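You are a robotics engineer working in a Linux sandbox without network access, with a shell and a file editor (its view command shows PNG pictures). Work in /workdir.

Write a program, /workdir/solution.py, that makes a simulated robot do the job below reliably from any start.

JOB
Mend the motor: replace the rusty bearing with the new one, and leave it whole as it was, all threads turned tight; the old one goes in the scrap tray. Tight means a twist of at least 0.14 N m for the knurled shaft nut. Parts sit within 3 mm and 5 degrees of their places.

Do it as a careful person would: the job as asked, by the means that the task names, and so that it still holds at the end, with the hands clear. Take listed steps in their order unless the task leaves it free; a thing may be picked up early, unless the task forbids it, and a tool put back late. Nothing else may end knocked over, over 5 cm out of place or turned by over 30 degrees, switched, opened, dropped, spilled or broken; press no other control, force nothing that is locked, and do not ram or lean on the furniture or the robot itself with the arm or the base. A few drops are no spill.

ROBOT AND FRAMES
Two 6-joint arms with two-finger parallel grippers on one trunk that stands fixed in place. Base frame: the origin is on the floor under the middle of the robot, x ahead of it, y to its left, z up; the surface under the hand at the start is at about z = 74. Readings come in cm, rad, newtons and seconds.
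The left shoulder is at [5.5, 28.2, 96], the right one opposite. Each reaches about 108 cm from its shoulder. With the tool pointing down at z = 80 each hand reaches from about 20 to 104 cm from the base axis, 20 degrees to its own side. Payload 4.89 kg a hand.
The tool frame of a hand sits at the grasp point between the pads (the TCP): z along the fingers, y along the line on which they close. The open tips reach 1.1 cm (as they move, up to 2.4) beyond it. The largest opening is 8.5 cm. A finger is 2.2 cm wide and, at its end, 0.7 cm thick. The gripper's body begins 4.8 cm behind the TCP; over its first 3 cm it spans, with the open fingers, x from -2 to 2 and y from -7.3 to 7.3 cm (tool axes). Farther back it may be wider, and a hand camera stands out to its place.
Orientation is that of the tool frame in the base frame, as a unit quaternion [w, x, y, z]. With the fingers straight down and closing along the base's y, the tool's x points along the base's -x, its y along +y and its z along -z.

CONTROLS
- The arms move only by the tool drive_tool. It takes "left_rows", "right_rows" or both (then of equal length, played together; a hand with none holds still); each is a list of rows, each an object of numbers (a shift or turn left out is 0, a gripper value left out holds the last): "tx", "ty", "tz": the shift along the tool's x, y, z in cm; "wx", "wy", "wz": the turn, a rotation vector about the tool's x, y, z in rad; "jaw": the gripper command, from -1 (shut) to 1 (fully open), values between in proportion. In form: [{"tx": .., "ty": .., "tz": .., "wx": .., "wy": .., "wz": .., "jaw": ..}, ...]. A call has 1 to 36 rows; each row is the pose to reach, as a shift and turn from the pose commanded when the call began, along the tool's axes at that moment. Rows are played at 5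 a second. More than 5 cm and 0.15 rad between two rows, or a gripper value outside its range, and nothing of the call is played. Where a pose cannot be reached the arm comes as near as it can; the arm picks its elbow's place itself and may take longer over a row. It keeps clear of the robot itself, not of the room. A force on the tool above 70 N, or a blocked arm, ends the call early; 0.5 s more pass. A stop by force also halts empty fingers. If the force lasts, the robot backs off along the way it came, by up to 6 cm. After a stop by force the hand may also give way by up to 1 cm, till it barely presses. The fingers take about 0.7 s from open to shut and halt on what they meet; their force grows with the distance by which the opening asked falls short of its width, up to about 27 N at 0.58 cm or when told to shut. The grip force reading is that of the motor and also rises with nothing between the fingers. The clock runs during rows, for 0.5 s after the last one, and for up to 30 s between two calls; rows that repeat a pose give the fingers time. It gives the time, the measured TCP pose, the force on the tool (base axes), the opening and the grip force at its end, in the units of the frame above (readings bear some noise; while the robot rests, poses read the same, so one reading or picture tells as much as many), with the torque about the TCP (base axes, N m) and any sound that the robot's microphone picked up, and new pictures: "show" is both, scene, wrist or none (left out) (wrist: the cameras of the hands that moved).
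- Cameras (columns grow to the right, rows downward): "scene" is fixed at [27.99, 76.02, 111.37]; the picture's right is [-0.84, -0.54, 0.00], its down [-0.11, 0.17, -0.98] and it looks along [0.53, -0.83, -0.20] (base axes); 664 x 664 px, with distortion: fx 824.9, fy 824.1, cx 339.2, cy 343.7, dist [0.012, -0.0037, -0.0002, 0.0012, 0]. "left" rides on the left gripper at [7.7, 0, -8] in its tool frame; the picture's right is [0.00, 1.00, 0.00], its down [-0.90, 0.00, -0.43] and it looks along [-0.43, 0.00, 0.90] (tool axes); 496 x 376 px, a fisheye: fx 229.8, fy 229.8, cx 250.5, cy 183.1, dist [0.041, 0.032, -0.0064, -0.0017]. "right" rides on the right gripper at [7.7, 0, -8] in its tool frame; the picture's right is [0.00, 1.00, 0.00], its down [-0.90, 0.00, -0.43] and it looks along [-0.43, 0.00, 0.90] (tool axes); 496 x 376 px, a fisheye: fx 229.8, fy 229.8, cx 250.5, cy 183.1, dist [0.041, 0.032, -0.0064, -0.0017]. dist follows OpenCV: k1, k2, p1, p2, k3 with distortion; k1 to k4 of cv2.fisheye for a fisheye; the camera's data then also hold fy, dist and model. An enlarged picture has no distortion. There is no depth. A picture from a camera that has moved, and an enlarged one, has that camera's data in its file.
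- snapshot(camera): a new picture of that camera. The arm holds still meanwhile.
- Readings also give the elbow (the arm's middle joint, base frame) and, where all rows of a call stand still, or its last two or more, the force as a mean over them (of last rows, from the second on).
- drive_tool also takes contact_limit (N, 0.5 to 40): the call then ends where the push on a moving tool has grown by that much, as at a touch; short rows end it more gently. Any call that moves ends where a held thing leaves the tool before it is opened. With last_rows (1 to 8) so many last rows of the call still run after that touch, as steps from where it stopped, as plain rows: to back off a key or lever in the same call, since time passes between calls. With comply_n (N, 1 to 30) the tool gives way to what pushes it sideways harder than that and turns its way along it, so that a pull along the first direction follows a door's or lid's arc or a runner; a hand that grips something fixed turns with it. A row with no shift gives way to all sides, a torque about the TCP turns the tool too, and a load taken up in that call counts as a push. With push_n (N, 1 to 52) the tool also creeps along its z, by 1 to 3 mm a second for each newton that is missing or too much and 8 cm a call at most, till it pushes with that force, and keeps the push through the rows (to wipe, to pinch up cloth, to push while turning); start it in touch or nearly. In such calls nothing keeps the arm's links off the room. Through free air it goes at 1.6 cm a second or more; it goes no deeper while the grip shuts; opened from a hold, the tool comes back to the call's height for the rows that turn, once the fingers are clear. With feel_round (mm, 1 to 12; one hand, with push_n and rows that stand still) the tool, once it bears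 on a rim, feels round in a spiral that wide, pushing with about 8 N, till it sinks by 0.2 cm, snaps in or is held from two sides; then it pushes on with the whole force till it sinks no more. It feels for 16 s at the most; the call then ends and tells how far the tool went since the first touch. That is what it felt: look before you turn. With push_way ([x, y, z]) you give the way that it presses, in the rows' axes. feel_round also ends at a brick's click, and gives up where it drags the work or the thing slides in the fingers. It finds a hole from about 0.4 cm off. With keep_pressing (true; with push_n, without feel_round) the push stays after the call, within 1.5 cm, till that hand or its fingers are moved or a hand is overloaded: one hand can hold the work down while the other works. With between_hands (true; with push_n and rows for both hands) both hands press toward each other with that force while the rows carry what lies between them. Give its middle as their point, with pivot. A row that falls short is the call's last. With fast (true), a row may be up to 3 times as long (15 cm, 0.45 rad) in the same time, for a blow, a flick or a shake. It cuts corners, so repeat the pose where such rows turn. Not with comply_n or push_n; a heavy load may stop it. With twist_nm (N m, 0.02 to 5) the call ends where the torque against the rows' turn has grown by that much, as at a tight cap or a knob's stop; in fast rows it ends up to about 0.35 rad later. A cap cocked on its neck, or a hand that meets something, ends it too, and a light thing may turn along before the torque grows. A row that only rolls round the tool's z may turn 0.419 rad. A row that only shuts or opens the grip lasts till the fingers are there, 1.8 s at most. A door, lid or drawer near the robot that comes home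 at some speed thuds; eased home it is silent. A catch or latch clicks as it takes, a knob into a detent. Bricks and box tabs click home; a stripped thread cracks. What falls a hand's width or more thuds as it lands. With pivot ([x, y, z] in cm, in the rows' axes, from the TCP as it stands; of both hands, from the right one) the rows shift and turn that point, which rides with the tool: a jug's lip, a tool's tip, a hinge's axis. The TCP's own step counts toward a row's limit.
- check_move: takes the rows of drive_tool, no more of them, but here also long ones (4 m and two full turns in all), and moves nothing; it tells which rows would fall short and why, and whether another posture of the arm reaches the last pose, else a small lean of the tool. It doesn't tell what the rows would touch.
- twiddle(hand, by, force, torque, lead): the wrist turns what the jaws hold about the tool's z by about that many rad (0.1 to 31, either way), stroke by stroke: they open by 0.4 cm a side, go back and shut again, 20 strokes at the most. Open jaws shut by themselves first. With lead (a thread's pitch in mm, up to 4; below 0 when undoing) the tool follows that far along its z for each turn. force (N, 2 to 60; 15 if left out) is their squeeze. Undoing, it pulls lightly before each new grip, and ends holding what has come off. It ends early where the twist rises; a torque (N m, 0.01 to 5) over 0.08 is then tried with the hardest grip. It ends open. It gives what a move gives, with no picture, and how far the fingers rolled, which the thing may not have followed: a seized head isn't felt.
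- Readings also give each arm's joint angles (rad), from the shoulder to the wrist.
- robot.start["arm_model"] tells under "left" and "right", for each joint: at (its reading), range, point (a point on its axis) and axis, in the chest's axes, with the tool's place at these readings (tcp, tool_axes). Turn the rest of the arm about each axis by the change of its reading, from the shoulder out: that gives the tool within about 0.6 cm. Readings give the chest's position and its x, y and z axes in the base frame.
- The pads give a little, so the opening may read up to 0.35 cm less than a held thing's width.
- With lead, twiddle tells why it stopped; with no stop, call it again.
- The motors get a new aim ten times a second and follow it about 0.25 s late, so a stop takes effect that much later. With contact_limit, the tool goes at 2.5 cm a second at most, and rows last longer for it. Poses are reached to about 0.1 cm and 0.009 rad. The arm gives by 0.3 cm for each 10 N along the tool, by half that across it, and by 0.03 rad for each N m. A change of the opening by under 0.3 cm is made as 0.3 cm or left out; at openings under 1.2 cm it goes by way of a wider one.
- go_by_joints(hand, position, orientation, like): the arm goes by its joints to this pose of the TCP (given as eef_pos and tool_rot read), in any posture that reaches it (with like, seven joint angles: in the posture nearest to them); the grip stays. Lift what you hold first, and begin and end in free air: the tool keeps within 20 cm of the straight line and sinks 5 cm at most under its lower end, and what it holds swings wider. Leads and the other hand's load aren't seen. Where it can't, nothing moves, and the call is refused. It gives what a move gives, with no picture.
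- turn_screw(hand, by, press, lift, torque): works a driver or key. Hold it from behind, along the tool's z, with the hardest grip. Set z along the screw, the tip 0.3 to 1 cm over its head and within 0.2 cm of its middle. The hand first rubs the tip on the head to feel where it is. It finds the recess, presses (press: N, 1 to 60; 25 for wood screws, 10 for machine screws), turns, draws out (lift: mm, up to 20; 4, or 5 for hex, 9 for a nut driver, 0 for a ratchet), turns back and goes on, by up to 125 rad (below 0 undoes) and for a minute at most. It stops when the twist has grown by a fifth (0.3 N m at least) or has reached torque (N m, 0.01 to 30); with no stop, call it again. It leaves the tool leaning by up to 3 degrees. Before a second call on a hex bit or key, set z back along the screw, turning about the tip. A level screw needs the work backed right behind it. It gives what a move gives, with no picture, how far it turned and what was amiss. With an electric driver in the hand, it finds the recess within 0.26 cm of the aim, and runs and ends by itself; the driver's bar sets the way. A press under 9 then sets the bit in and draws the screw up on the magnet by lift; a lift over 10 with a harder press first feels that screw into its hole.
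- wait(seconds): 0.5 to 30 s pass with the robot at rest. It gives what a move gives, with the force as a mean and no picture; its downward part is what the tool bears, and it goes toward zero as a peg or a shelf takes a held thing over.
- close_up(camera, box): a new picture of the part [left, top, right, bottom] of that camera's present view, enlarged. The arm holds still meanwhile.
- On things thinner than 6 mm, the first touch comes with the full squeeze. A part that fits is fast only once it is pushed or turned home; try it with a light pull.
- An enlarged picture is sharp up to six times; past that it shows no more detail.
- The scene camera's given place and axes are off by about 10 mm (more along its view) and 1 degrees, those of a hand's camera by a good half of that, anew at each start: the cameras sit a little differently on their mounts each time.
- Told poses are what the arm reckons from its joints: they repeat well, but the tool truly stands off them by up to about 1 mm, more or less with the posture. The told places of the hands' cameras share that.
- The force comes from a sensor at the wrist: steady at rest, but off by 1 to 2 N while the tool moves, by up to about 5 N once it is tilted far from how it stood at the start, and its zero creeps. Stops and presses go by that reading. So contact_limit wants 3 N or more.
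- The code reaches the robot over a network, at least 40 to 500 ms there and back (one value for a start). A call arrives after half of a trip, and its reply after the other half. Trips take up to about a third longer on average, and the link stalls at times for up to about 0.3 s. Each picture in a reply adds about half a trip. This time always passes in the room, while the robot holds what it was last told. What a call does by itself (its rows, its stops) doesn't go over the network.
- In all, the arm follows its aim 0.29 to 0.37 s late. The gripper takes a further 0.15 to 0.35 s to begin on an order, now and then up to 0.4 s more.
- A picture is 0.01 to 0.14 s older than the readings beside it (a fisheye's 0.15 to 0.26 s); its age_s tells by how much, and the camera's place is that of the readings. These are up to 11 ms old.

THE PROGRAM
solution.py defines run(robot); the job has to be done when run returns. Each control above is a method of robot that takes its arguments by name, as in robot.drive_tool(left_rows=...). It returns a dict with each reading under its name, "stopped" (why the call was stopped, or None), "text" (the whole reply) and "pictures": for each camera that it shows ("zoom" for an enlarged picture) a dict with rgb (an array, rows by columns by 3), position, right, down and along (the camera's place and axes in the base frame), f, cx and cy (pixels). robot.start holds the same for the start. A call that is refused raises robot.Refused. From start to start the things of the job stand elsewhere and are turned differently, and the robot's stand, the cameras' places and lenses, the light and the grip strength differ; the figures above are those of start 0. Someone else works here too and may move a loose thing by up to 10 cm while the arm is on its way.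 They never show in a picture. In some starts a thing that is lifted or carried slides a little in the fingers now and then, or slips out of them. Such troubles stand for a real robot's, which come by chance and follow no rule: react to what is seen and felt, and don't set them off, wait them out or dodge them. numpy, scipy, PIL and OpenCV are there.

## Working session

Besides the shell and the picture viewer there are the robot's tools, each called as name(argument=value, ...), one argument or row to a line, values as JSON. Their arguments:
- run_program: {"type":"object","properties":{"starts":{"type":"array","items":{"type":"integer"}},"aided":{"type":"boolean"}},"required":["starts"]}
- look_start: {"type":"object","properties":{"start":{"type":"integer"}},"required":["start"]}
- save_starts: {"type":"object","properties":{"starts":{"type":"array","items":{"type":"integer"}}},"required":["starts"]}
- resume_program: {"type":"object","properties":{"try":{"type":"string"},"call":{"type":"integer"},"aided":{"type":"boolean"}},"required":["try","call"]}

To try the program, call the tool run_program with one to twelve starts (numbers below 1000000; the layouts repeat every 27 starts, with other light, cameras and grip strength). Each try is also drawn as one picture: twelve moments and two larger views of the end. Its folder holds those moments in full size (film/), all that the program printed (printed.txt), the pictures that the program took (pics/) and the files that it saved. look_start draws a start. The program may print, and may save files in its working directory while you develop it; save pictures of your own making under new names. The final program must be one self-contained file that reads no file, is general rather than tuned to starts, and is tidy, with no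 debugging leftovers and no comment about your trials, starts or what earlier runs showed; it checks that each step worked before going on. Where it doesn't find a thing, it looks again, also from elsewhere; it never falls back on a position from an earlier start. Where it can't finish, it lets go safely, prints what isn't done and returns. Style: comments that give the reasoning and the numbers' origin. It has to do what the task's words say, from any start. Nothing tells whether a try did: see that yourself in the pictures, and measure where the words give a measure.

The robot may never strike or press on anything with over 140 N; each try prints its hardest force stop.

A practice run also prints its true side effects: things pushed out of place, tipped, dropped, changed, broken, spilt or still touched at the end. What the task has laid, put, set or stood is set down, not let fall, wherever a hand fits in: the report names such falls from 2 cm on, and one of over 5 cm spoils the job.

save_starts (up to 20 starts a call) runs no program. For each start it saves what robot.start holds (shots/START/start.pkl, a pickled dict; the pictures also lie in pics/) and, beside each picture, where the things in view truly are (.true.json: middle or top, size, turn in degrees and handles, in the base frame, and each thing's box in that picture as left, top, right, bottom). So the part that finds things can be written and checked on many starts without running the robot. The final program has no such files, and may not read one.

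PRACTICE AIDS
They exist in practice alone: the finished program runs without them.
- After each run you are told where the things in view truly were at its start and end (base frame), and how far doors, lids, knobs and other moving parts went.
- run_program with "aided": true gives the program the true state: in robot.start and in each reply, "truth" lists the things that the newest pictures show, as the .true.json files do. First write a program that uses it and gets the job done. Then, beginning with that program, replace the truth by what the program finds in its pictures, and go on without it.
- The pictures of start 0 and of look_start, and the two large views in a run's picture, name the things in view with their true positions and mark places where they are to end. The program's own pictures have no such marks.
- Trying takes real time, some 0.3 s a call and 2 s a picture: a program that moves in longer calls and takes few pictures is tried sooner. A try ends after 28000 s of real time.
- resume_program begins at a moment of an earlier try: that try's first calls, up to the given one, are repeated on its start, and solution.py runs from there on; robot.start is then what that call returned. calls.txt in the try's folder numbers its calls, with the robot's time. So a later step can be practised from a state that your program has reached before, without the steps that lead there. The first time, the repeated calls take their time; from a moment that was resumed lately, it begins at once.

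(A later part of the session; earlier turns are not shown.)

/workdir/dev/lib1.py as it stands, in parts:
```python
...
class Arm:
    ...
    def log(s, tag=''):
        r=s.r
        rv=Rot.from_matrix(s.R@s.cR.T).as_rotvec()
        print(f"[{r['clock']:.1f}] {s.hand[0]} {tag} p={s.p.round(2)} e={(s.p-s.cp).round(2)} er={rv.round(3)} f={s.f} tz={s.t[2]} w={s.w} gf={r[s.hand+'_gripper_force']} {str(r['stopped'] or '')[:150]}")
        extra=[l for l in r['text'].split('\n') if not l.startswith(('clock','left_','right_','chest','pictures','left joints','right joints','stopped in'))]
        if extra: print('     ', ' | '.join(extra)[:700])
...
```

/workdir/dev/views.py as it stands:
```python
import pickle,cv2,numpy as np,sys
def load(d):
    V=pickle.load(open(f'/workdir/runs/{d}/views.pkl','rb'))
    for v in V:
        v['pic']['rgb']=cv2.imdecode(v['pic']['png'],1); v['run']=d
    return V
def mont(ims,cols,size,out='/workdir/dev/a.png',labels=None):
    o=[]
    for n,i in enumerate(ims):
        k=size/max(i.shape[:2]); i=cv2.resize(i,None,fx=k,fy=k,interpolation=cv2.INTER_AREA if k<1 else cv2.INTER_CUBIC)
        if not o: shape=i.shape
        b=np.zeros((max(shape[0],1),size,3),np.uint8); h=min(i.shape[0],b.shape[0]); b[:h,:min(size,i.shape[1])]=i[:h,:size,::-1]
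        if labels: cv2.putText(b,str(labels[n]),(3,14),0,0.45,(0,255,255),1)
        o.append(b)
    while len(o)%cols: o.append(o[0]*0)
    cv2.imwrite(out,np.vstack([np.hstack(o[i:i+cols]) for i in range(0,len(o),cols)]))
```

View /workdir/dev/a.png

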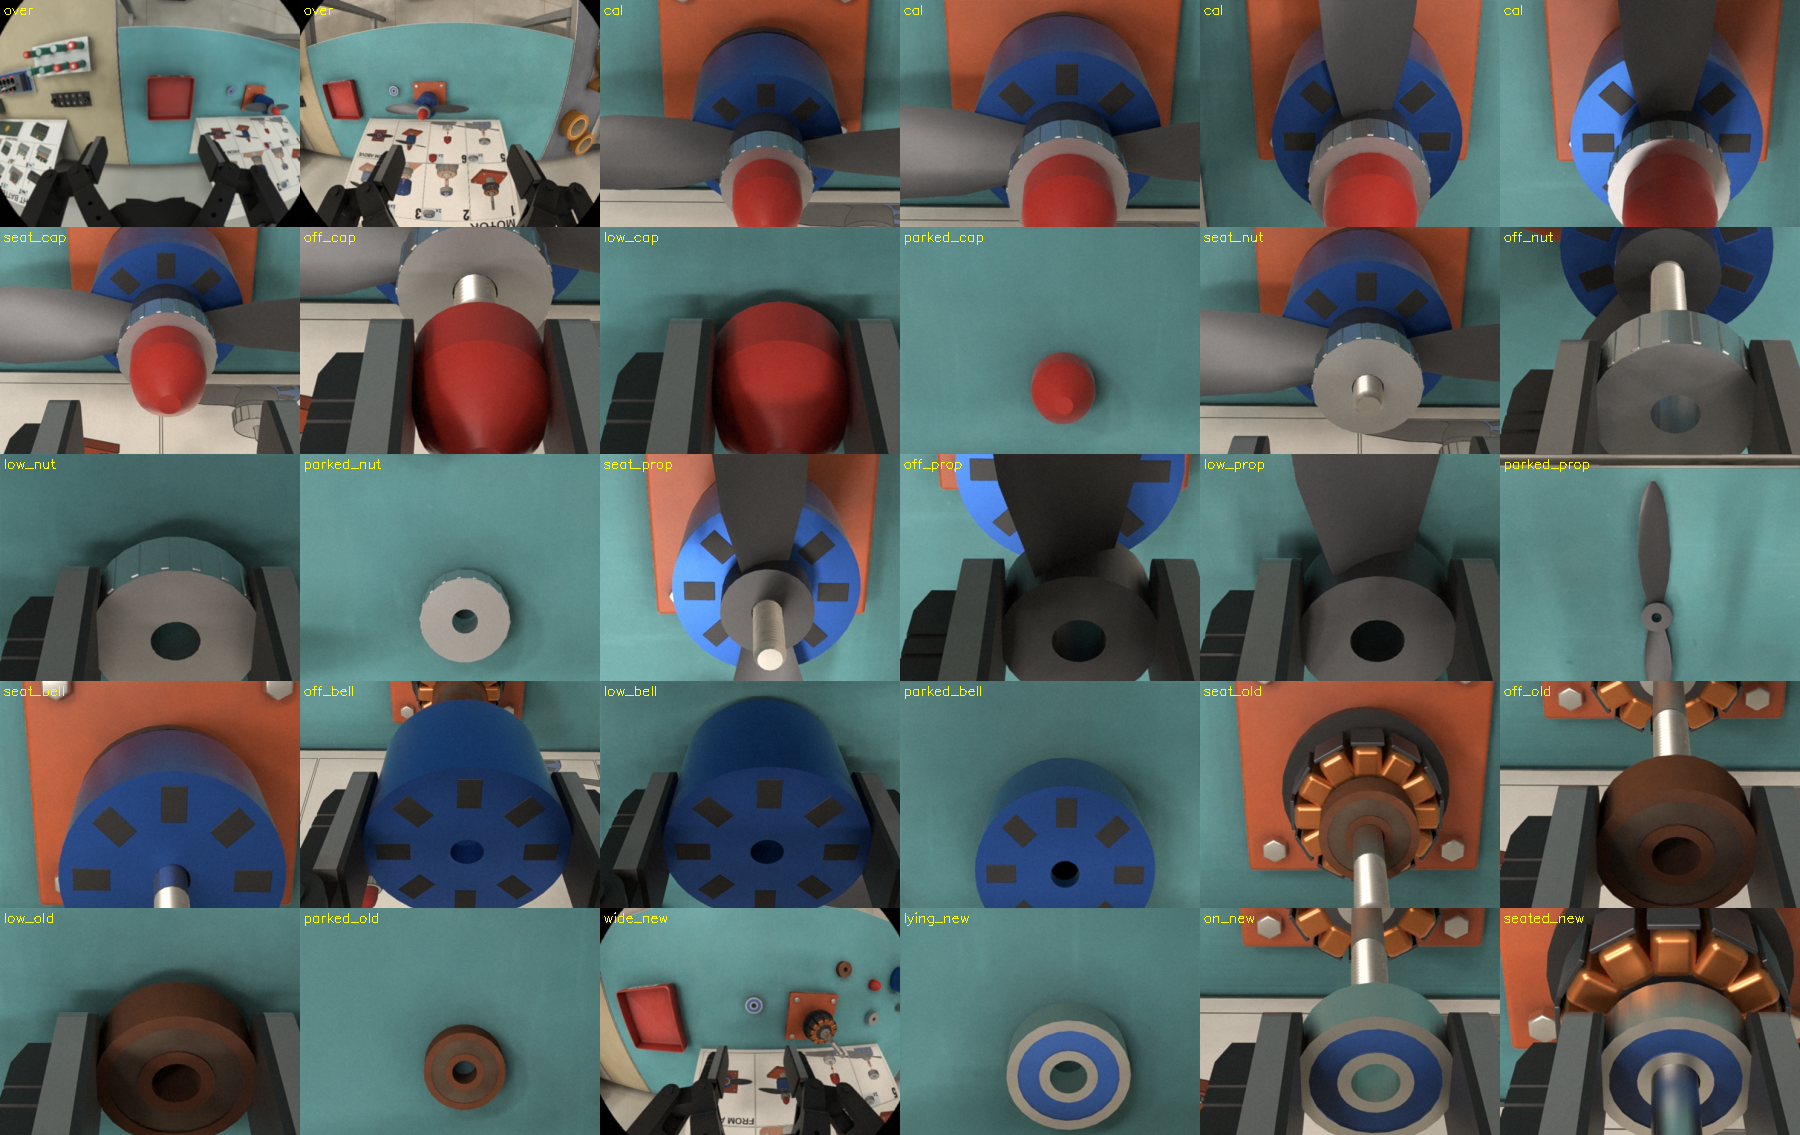

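View /workdir/dev/b.png

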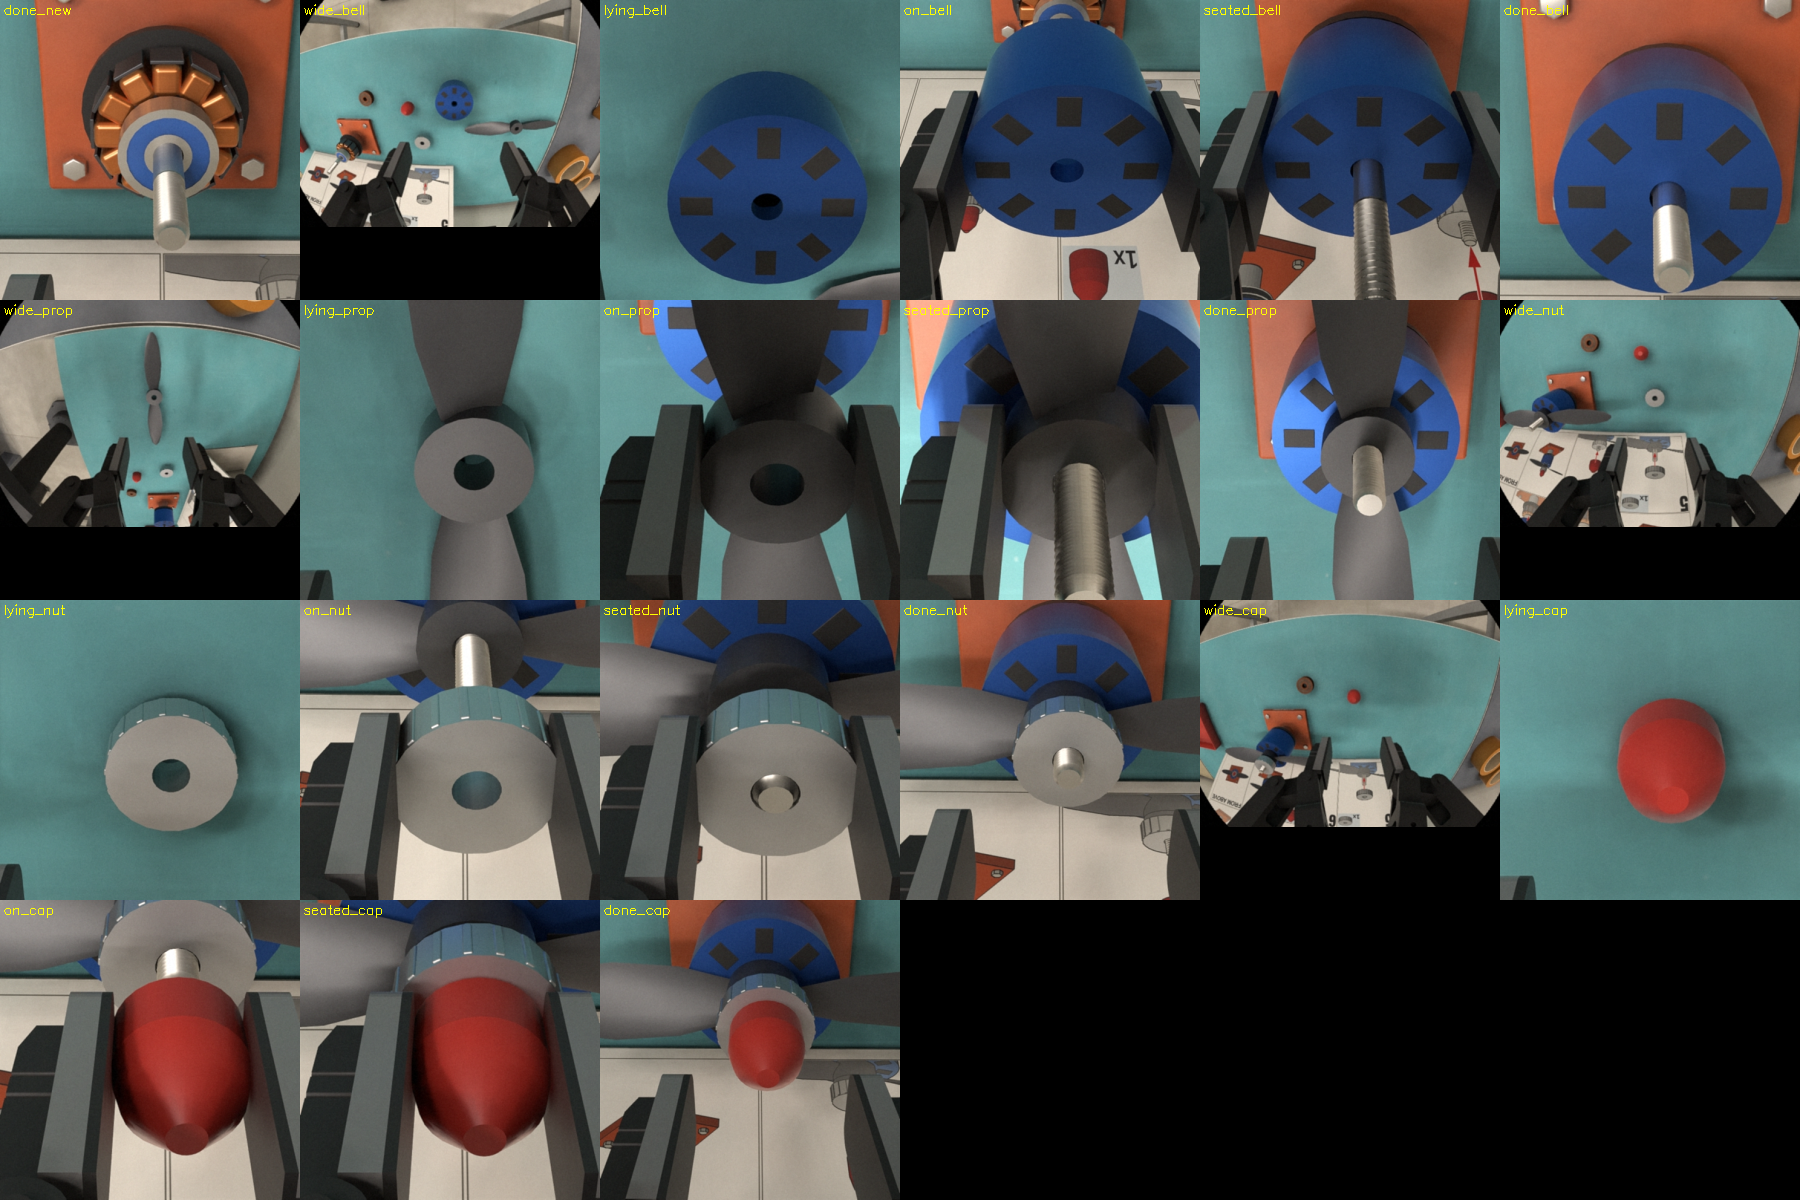

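```bash
cd /workdir/dev; python -c "
from views import *
V=load('012_start0')
for i in (1,2,9):
    print({k:(v if k not in('rgb','png') else v.shape) for k,v in V[i]['pic'].items()})
print(V[9]['truth'])
import pickle
s=pickle.load(open('../shots/3/start.pkl','rb'))
print(s.keys()); print(s['arm_model']['left']); print(s['text'])
"; python -c "import cv2,scipy,numpy,sys; print(cv2.__version__,scipy.__version__,numpy.__version__,sys.version)"
```

```text
{'position': array([ 62.27,  24.03, 111.91]), 'right': array([0.0013, 1.    , 0.0012]), 'down': array([ 0.9024, -0.0017,  0.4309]), 'along': array([ 4.309e-01,  6.000e-04, -9.024e-01]), 'f': 229.8, 'cx': 250.5, 'cy': 183.1, 'fy': 229.8, 'dist': array([ 0.041 ,  0.032 , -0.0064, -0.0017]), 'model': 'fisheye', 'age_s': 0.225, 'png': (291515,), 'rgb': (376, 496, 3)}
{'position': array([ 61.79,  17.53, 104.92]), 'right': array([0.0012, 1.    , 0.0012]), 'down': array([ 0.9022, -0.0015,  0.4313]), 'along': array([ 4.313e-01,  5.000e-04, -9.022e-01]), 'f': 1204.2, 'cx': 253.6, 'cy': 107.8, 'age_s': 0.228, 'png': (331742,), 'rgb': (496, 496, 3)}
{'position': array([60.78, 30.5 , 96.9 ]), 'right': array([7.e-04, 1.e+00, 4.e-04]), 'down': array([ 9.012e-01, -8.000e-04,  4.333e-01]), 'along': array([ 0.4333,  0.    , -0.9012]), 'f': 1076.5, 'cx': 247.8, 'cy': 375.2, 'age_s': 0.237, 'png': (295510,), 'rgb': (496, 496, 3)}
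[{'name': 'new bearing', 'centre': [73.2, 7.2, 74.5], 'size': [2.8, 2.8, 1.0], 'yaw': -152.0, 'tilt': 0, 'foot_top_z': [74.0, 75.0]}, {'name': 'motor bell', 'centre': [75.5, 17.5, 80.0], 'size': [5.5, 5.5, 3.6], 'yaw': -90.0, 'tilt': 0, 'foot_top_z': [78.2, 81.8]}, {'name': 'long propeller', 'centre': [75.5, 17.5, 82.4], 'size': [20.0, 2.6, 1.2], 'yaw': -90.0, 'tilt': 0, 'foot_top_z': [81.8, 83.0]}, {'name': 'knurled shaft nut', 'centre': [75.5, 17.5, 83.7], 'size': [3.0, 3.0, 1.4], 'yaw': -90.0, 'tilt': 0, 'foot_top_z': [83.0, 84.4]}, {'name': 'spinner cap', 'centre': [68.6, 30.5, 75.1], 'size': [2.2, 2.2, 2.3], 'yaw': -90.0, 'tilt': 0, 'foot_top_z': [74.0, 76.3]}, {'name': 'mend scrap', 'top': [75.5, -12.5, 74.4], 'size': [12.4, 12.4], 'yaw': -90.0}, {'name': 'motor leaflet', 'centre': [90.4, 17.4, 88.2], 'size': [42.0, 15.5, 28.3], 'yaw': -90.0, 'tilt': 0, 'foot_top_z': [74.0, 102.3]}, {'name': 'round cell', 'centre': [59.5, -36.5, 78.1], 'size': [2.1, 2.1, 7.0], 'yaw': 90.0, 'tilt': 0, 'foot_top_z': [74.6, 81.6]}, {'name': 'round cell', 'centre': [64.5, -36.5, 78.1], 'size': [2.1, 2.1, 7.0], 'yaw': 90.0, 'tilt': 0, 'foot_top_z': [74.6, 81.6]}, {'name': 'round cell', 'centre': [59.5, -41.5, 78.1], 'size': [2.1, 2.1, 7.0], 'yaw': 90.0, 'tilt': 180, 'foot_top_z': [74.6, 81.6]}, {'name': 'round cell', 'centre': [64.5, -41.5, 78.1], 'size': [2.1, 2.1, 7.0], 'yaw': 90.0, 'tilt': 0, 'foot_top_z': [74.6, 81.6]}, {'name': 'round cell', 'centre': [59.5, -46.5, 78.1], 'size': [2.1, 2.1, 7.0], 'yaw': 90.0, 'tilt': 180, 'foot_top_z': [74.6, 81.6]}, {'name': 'round cell', 'centre': [64.5, -46.5, 78.1], 'size': [2.1, 2.1, 7.0], 'yaw': 90.0, 'tilt': 180, 'foot_top_z': [74.6, 81.6]}, {'name': 'cell holder', 'centre': [62.0, -44.0, 75.1], 'size': [19.4, 9.4, 2.2], 'yaw': -90.0, 'tilt':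 0, 'foot_top_z': [74.0, 76.2]}, {'name': 'round cell', 'centre': [59.5, -51.5, 78.1], 'size': [2.1, 2.1, 7.0], 'yaw': 90.0, 'tilt': 0, 'foot_top_z': [74.6, 81.6]}, {'name': 'round cell', 'centre': [64.5, -51.5, 78.1], 'size': [2.1, 2.1, 7.0], 'yaw': 90.0, 'tilt': 180, 'foot_top_z': [74.6, 81.6]}]
dict_keys(['stopped', 'text', 'clock', 'left_eef_pos', 'left_tool_rot', 'left_ft_force', 'left_torque', 'left_gripper_width', 'left_gripper_force', 'left_joint angles', 'left_elbow', 'right_eef_pos', 'right_tool_rot', 'right_ft_force', 'right_torque', 'right_gripper_width', 'right_gripper_force', 'right_joint angles', 'right_elbow', 'chest position', 'chest axes', 'pictures', 'arm_model'])
{'at': [-0.05812, 0.20926, 0.0, 1.59069, 1.80048, 1.5701, -0.05812], 'range': [[-2.96706, 2.96706], [-1.65806, 1.95477], [0.0, 0.0], [0.03491, 2.86234], [-1.15192, 4.76475], [-2.96706, 2.96706], [-3.05433, 3.05433]], 'point': [[6.0, 42.0, 0.0], [6.8, 28.22, 0.0], [6.8, 28.22, 0.0], [14.86, 41.81, 41.57], [52.97, 44.03, 32.66], [53.71, 31.35, 32.66], [63.69, 31.93, 22.66]], 'axis': [[0.0, 0.0, -1.0], [-0.0581, 0.9983, 0.0], [0.0, 0.0, 0.0], [-0.0581, 0.9983, 0.0], [0.0581, -0.9983, 0.0], [0.9983, 0.0581, 0.0003], [-0.0004, 0.0007, 1.0]], 'slides': [False, False, False, False, False, False, False], 'tcp': [63.7, 31.92, 8.46], 'tool_axes': [[-1.0, 0.0, -0.0004], [0.0, 1.0, -0.0007], [0.0004, -0.0007, -1.0]]}
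clock: 0.0
left_eef_pos: [63.71, 31.93, 104.46]
left_tool_rot: [0.0, 0.0, 1.0, 0.0]
left_ft_force: [0.0, 0.0, 0.0]
left_torque: [0.0, 0.0, 0.0]
left_gripper_width: 8.51
left_gripper_force: 0.0
left_joint angles: [-0.058, 0.209, 0.0, 1.59, 1.801, 1.571, -0.058]
left_elbow: [14.9, 41.79, 137.62]
right_eef_pos: [46.96, -6.83, 115.04]
right_tool_rot: [0.0, 0.0, 1.0, 0.0]
right_ft_force: [0.0, 0.0, 0.0]
right_torque: [0.0, 0.0, 0.0]
right_gripper_width: 8.51
right_gripper_force: 0.0
right_joint angles: [0.459, 0.073, 0.0, 1.475, 1.548, 1.571, 0.459]
right_elbow: [8.51, -40.02, 138.41]
chest position: [-0.01, -0.0, 96.0]
chest axes: [[1.0, 0.0, 0.0], [0.0, 1.0, 0.0], [0.0, 0.0, 1.0]]
4.12.0 1.16.1 2.3.5 3.13.15 (main, Aug  5 2026, 12:25:43) [GCC 15.3.0]
```

```bash
cd /workdir/dev; python -c "
from views import *
V=load('012_start0')
t={v['tag']:v for v in V}
mont([V[i]['pic']['rgb'] for i in (2,3,10,17,22,27,37,42,47)],3,496)
"
```

```text
(no output)
```

View /workdir/dev/a.png

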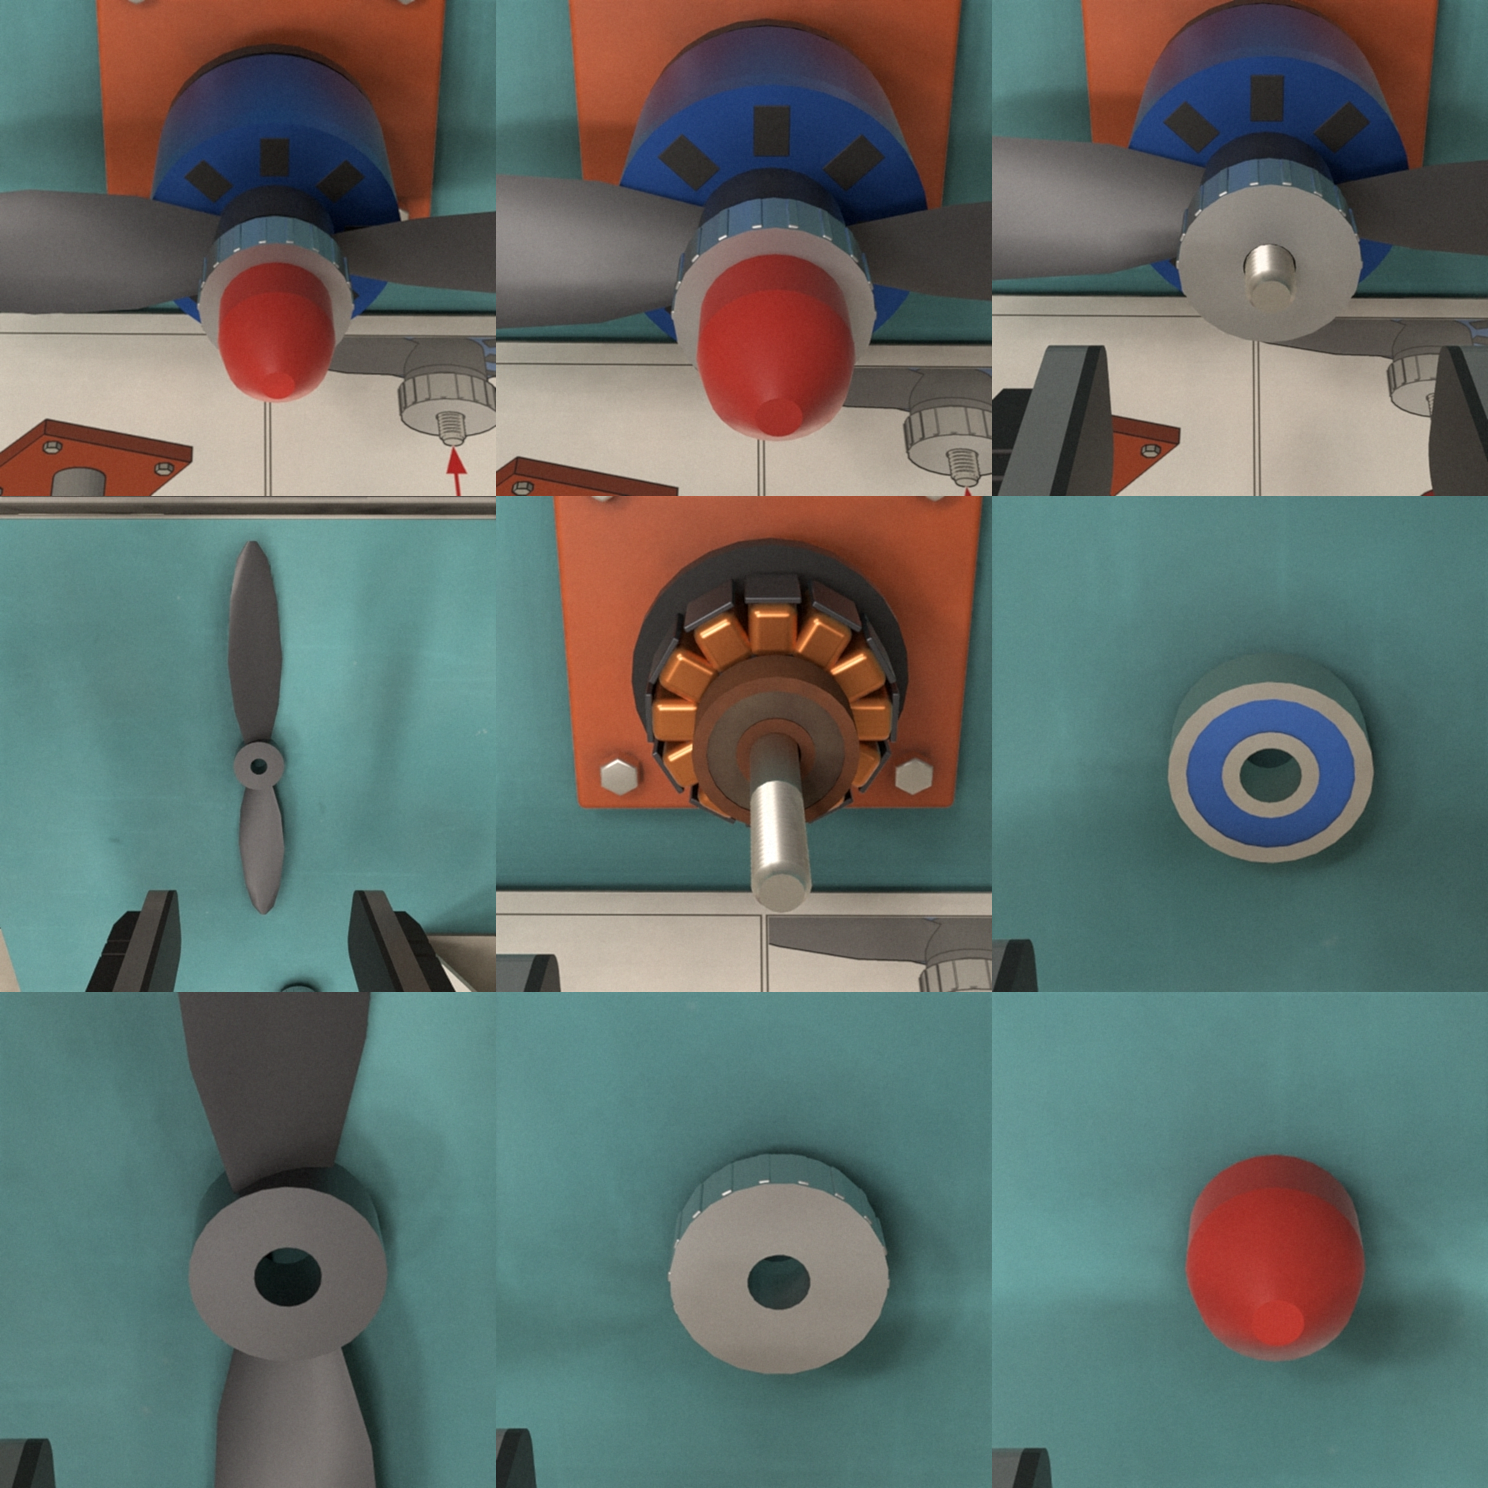

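```bash
mkdir -p /workdir/src && cd /workdir/src && cat > 10_geometry.py <<'EOF'
import cv2
import numpy as np
from scipy.optimize import least_squares
from scipy.spatial.transform import Rotation

# --------------------------------------------------------------------------------------
# Geometry (cm and rad throughout)
# --------------------------------------------------------------------------------------

X, Y, Z = np.eye(3)
DOWN = np.diag([-1.0, 1.0, -1.0])  # fingers straight down, closing along the base's y


def turn(vector):
    """Rotation matrix of a rotation vector."""
    return Rotation.from_rotvec(vector).as_matrix()


def unit(vectors):
    return vectors / np.maximum(np.linalg.norm(vectors, axis=-1, keepdims=True), 1e-9)


def wrap(angle, period=2 * np.pi):
    """The equivalent angle nearest to zero."""
    return (angle + period / 2) % period - period / 2


def heading(vector):
    return float(np.arctan2(vector[1], vector[0]))


def level(angle):
    """Horizontal unit vector of a heading."""
    return np.array([np.cos(angle), np.sin(angle), 0.0])


def at_height(point, z):
    return np.array([point[0], point[1], z])


def apart(a, b):
    """Horizontal distance."""
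    return float(np.hypot(a[0] - b[0], a[1] - b[1]))


def grid(half, step):
    """Offsets (n x 2) that cover a disc."""
    ticks = np.arange(-(half // step), half // step + 1) * step
    points = np.stack(np.meshgrid(ticks, ticks), -1).reshape(-1, 2)
    return points[np.linalg.norm(points, axis=1) <= half + 1e-6]


class Pose:
    """A frame: origin p, and the axes as the columns of R."""

    def __init__(self, p, R=np.eye(3)):
        self.p, self.R = np.array(p, float), np.array(R, float)

    def __call__(self, local):
        return local @ self.R.T + self.p

    def __mul__(self, other):
        return Pose(self(other.p), self.R @ other.R)

    def local(self, points):
        return (points - self.p) @ self.R

    def inverse(self):
        return Pose(self.local(np.zeros(3)), self.R.T)

    def shifted(self, by):
        return Pose(self.p + by, self.R)

    @property
    def axis(self):
        return self.R[:, 2]

    @property
    def lean(self):
        """Angle between the frame's z and straight up."""
        return float(np.arccos(np.clip(self.R[2, 2], -1, 1)))


class Solid:
    """A box (three half sizes) or a cylinder along its z (radius and half height)."""

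    def __init__(self, pose, *half):
        self.pose, self.half = pose, np.array(half, float)

    def distance(self, points):
        """Signed distance, below zero inside."""
        q = np.abs(self.pose.local(points))
        if len(self.half) == 2:
            q = np.stack([np.hypot(q[..., 0], q[..., 1]), q[..., 2]], -1)
        q = q - self.half
        return np.linalg.norm(np.maximum(q, 0), axis=-1) + np.minimum(q.max(-1), 0)


def gap(points, solids):
    """Distance of each point from the nearest solid."""
    nearest = np.full(points.shape[:-1], np.inf)
    for solid in solids:
        nearest = np.minimum(nearest, solid.distance(points))
    return nearest


def hidden(points, eye, solids):
    """Which points the solids hide from the eye (only the nearest 14 cm are tested)."""
    steps = np.r_[0.15:4:0.3, 4:14:0.5]
    along = points[:, None] + unit(eye - points)[:, None] * steps[:, None]
    return gap(along, solids).min(1) < 0.03
EOF
cat > /workdir/dev/t_geom.py <<'EOF'
import sys; sys.path.insert(0,'/workdir/dev')
exec(open('/workdir/src/10_geometry.py').read())
from views import load, mont
class View:
    def __init__(s,rgb,pose,f,centre,dist=None): s.rgb,s.pose,s.f,s.centre,s.dist=rgb,pose,np.array(f,float),np.array(centre,float),dist
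    def project(s,P):
        c=s.pose.local(P)
        if s.dist is None: xy=c[...,:2]/c[...,2:]
        else:
            r=np.hypot(c[...,0],c[...,1]); th=np.arctan2(r,c[...,2]); k=s.dist
            xy=c[...,:2]*(th*(1+k[0]*th**2+k[1]*th**4+k[2]*th**6+k[3]*th**8)/np.maximum(r,1e-9))[...,None]
        return xy*s.f+s.centre
def mk(pic,fix=Pose(np.zeros(3))):
    return View(pic['rgb'],Pose(pic['position'],np.c_[pic['right'],pic['down'],pic['along']])*fix,[pic['f'],pic.get('fy',pic['f'])],[pic['cx'],pic['cy']],pic.get('dist'))
for run in ('012_start0','012_start5','012_start9','012_start12','012_start17','012_start26'):
    V=load(run)
    for v in V:
        if v['tag'] in('parked_cap','over','low_old'):
            t=np.log(v['pic']['rgb'].astype(np.float32)+15); t=cv2.GaussianBlur(t,(0,0),1.2)
            gx=cv2.Sobel(t,-1,1,0,scale=1/8); gy=cv2.Sobel(t,-1,0,1,scale=1/8)
            g=np.sqrt((gx**2+gy**2).sum(-1)); print(run,v['tag'],np.percentile(g,[25,50,75,90,99]).round(4),np.median(v['pic']['rgb'][:100].reshape(-1,3),0))
EOF
python /workdir/dev/t_geom.py
```

```text
012_start0 over [0.0058 0.0148 0.0653 0.1919 0.5597] [142. 148. 138.]
012_start0 over [0.0065 0.015  0.0635 0.175  0.5439] [111. 154. 145.]
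012_start0 parked_cap [0.0046 0.0065 0.0092 0.0125 0.0698] [ 88. 134. 131.]
012_start0 low_old [0.0073 0.0124 0.025  0.0666 0.3323] [ 83. 124. 122.]
012_start5 over [0.006  0.0138 0.0562 0.2002 0.652 ] [166. 169. 159.]
012_start5 over [0.0065 0.0145 0.0566 0.1672 0.5707] [139. 136. 127.]
012_start5 parked_cap [0.0027 0.0039 0.0056 0.0082 0.0666] [ 82. 133. 141.]
012_start5 low_old [0.005  0.0091 0.0233 0.085  0.3284] [ 81. 128. 136.]
012_start9 over [0.0062 0.0136 0.0514 0.1737 0.5863] [188. 189. 176.]
012_start9 over [0.0084 0.0182 0.0628 0.1697 0.5335] [149. 151. 142.]
012_start9 parked_cap [0.0041 0.0059 0.0082 0.0113 0.0718] [ 94. 153. 160.]
012_start9 low_old [0.0068 0.0119 0.0257 0.0786 0.3223] [ 91. 149. 155.]
012_start12 over [0.0067 0.0147 0.0553 0.1886 0.5933] [150. 144. 131.]
012_start12 over [0.0072 0.0156 0.0553 0.1678 0.5724] [152. 148. 133.]
012_start12 parked_cap [0.0041 0.006  0.0092 0.0195 0.2013] [104. 161. 160.]
012_start12 low_old [0.0072 0.0128 0.0268 0.0839 0.3316] [ 88. 136. 136.]
012_start17 over [0.0057 0.0137 0.0566 0.185  0.5609] [148. 152. 152.]
012_start17 over [0.0069 0.0147 0.0553 0.1595 0.5207] [122. 135. 134.]
012_start17 parked_cap [0.0039 0.0055 0.0078 0.0108 0.0731] [ 97. 158. 171.]
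012_start17 low_old [0.0057 0.0089 0.0148 0.0312 0.3487] [ 82. 134. 145.]
012_start26 over [0.0049 0.012  0.0579 0.1857 0.5546] [119. 167. 158.]
012_start26 over [0.0054 0.0126 0.065  0.2007 0.6504] [ 98. 144. 141.]
012_start26 parked_cap [0.0026 0.0039 0.0057 0.0084 0.0722] [ 89. 143. 146.]
012_start26 low_old [0.0056 0.0097 0.0215 0.0775 0.3382] [ 76. 118. 121.]
```

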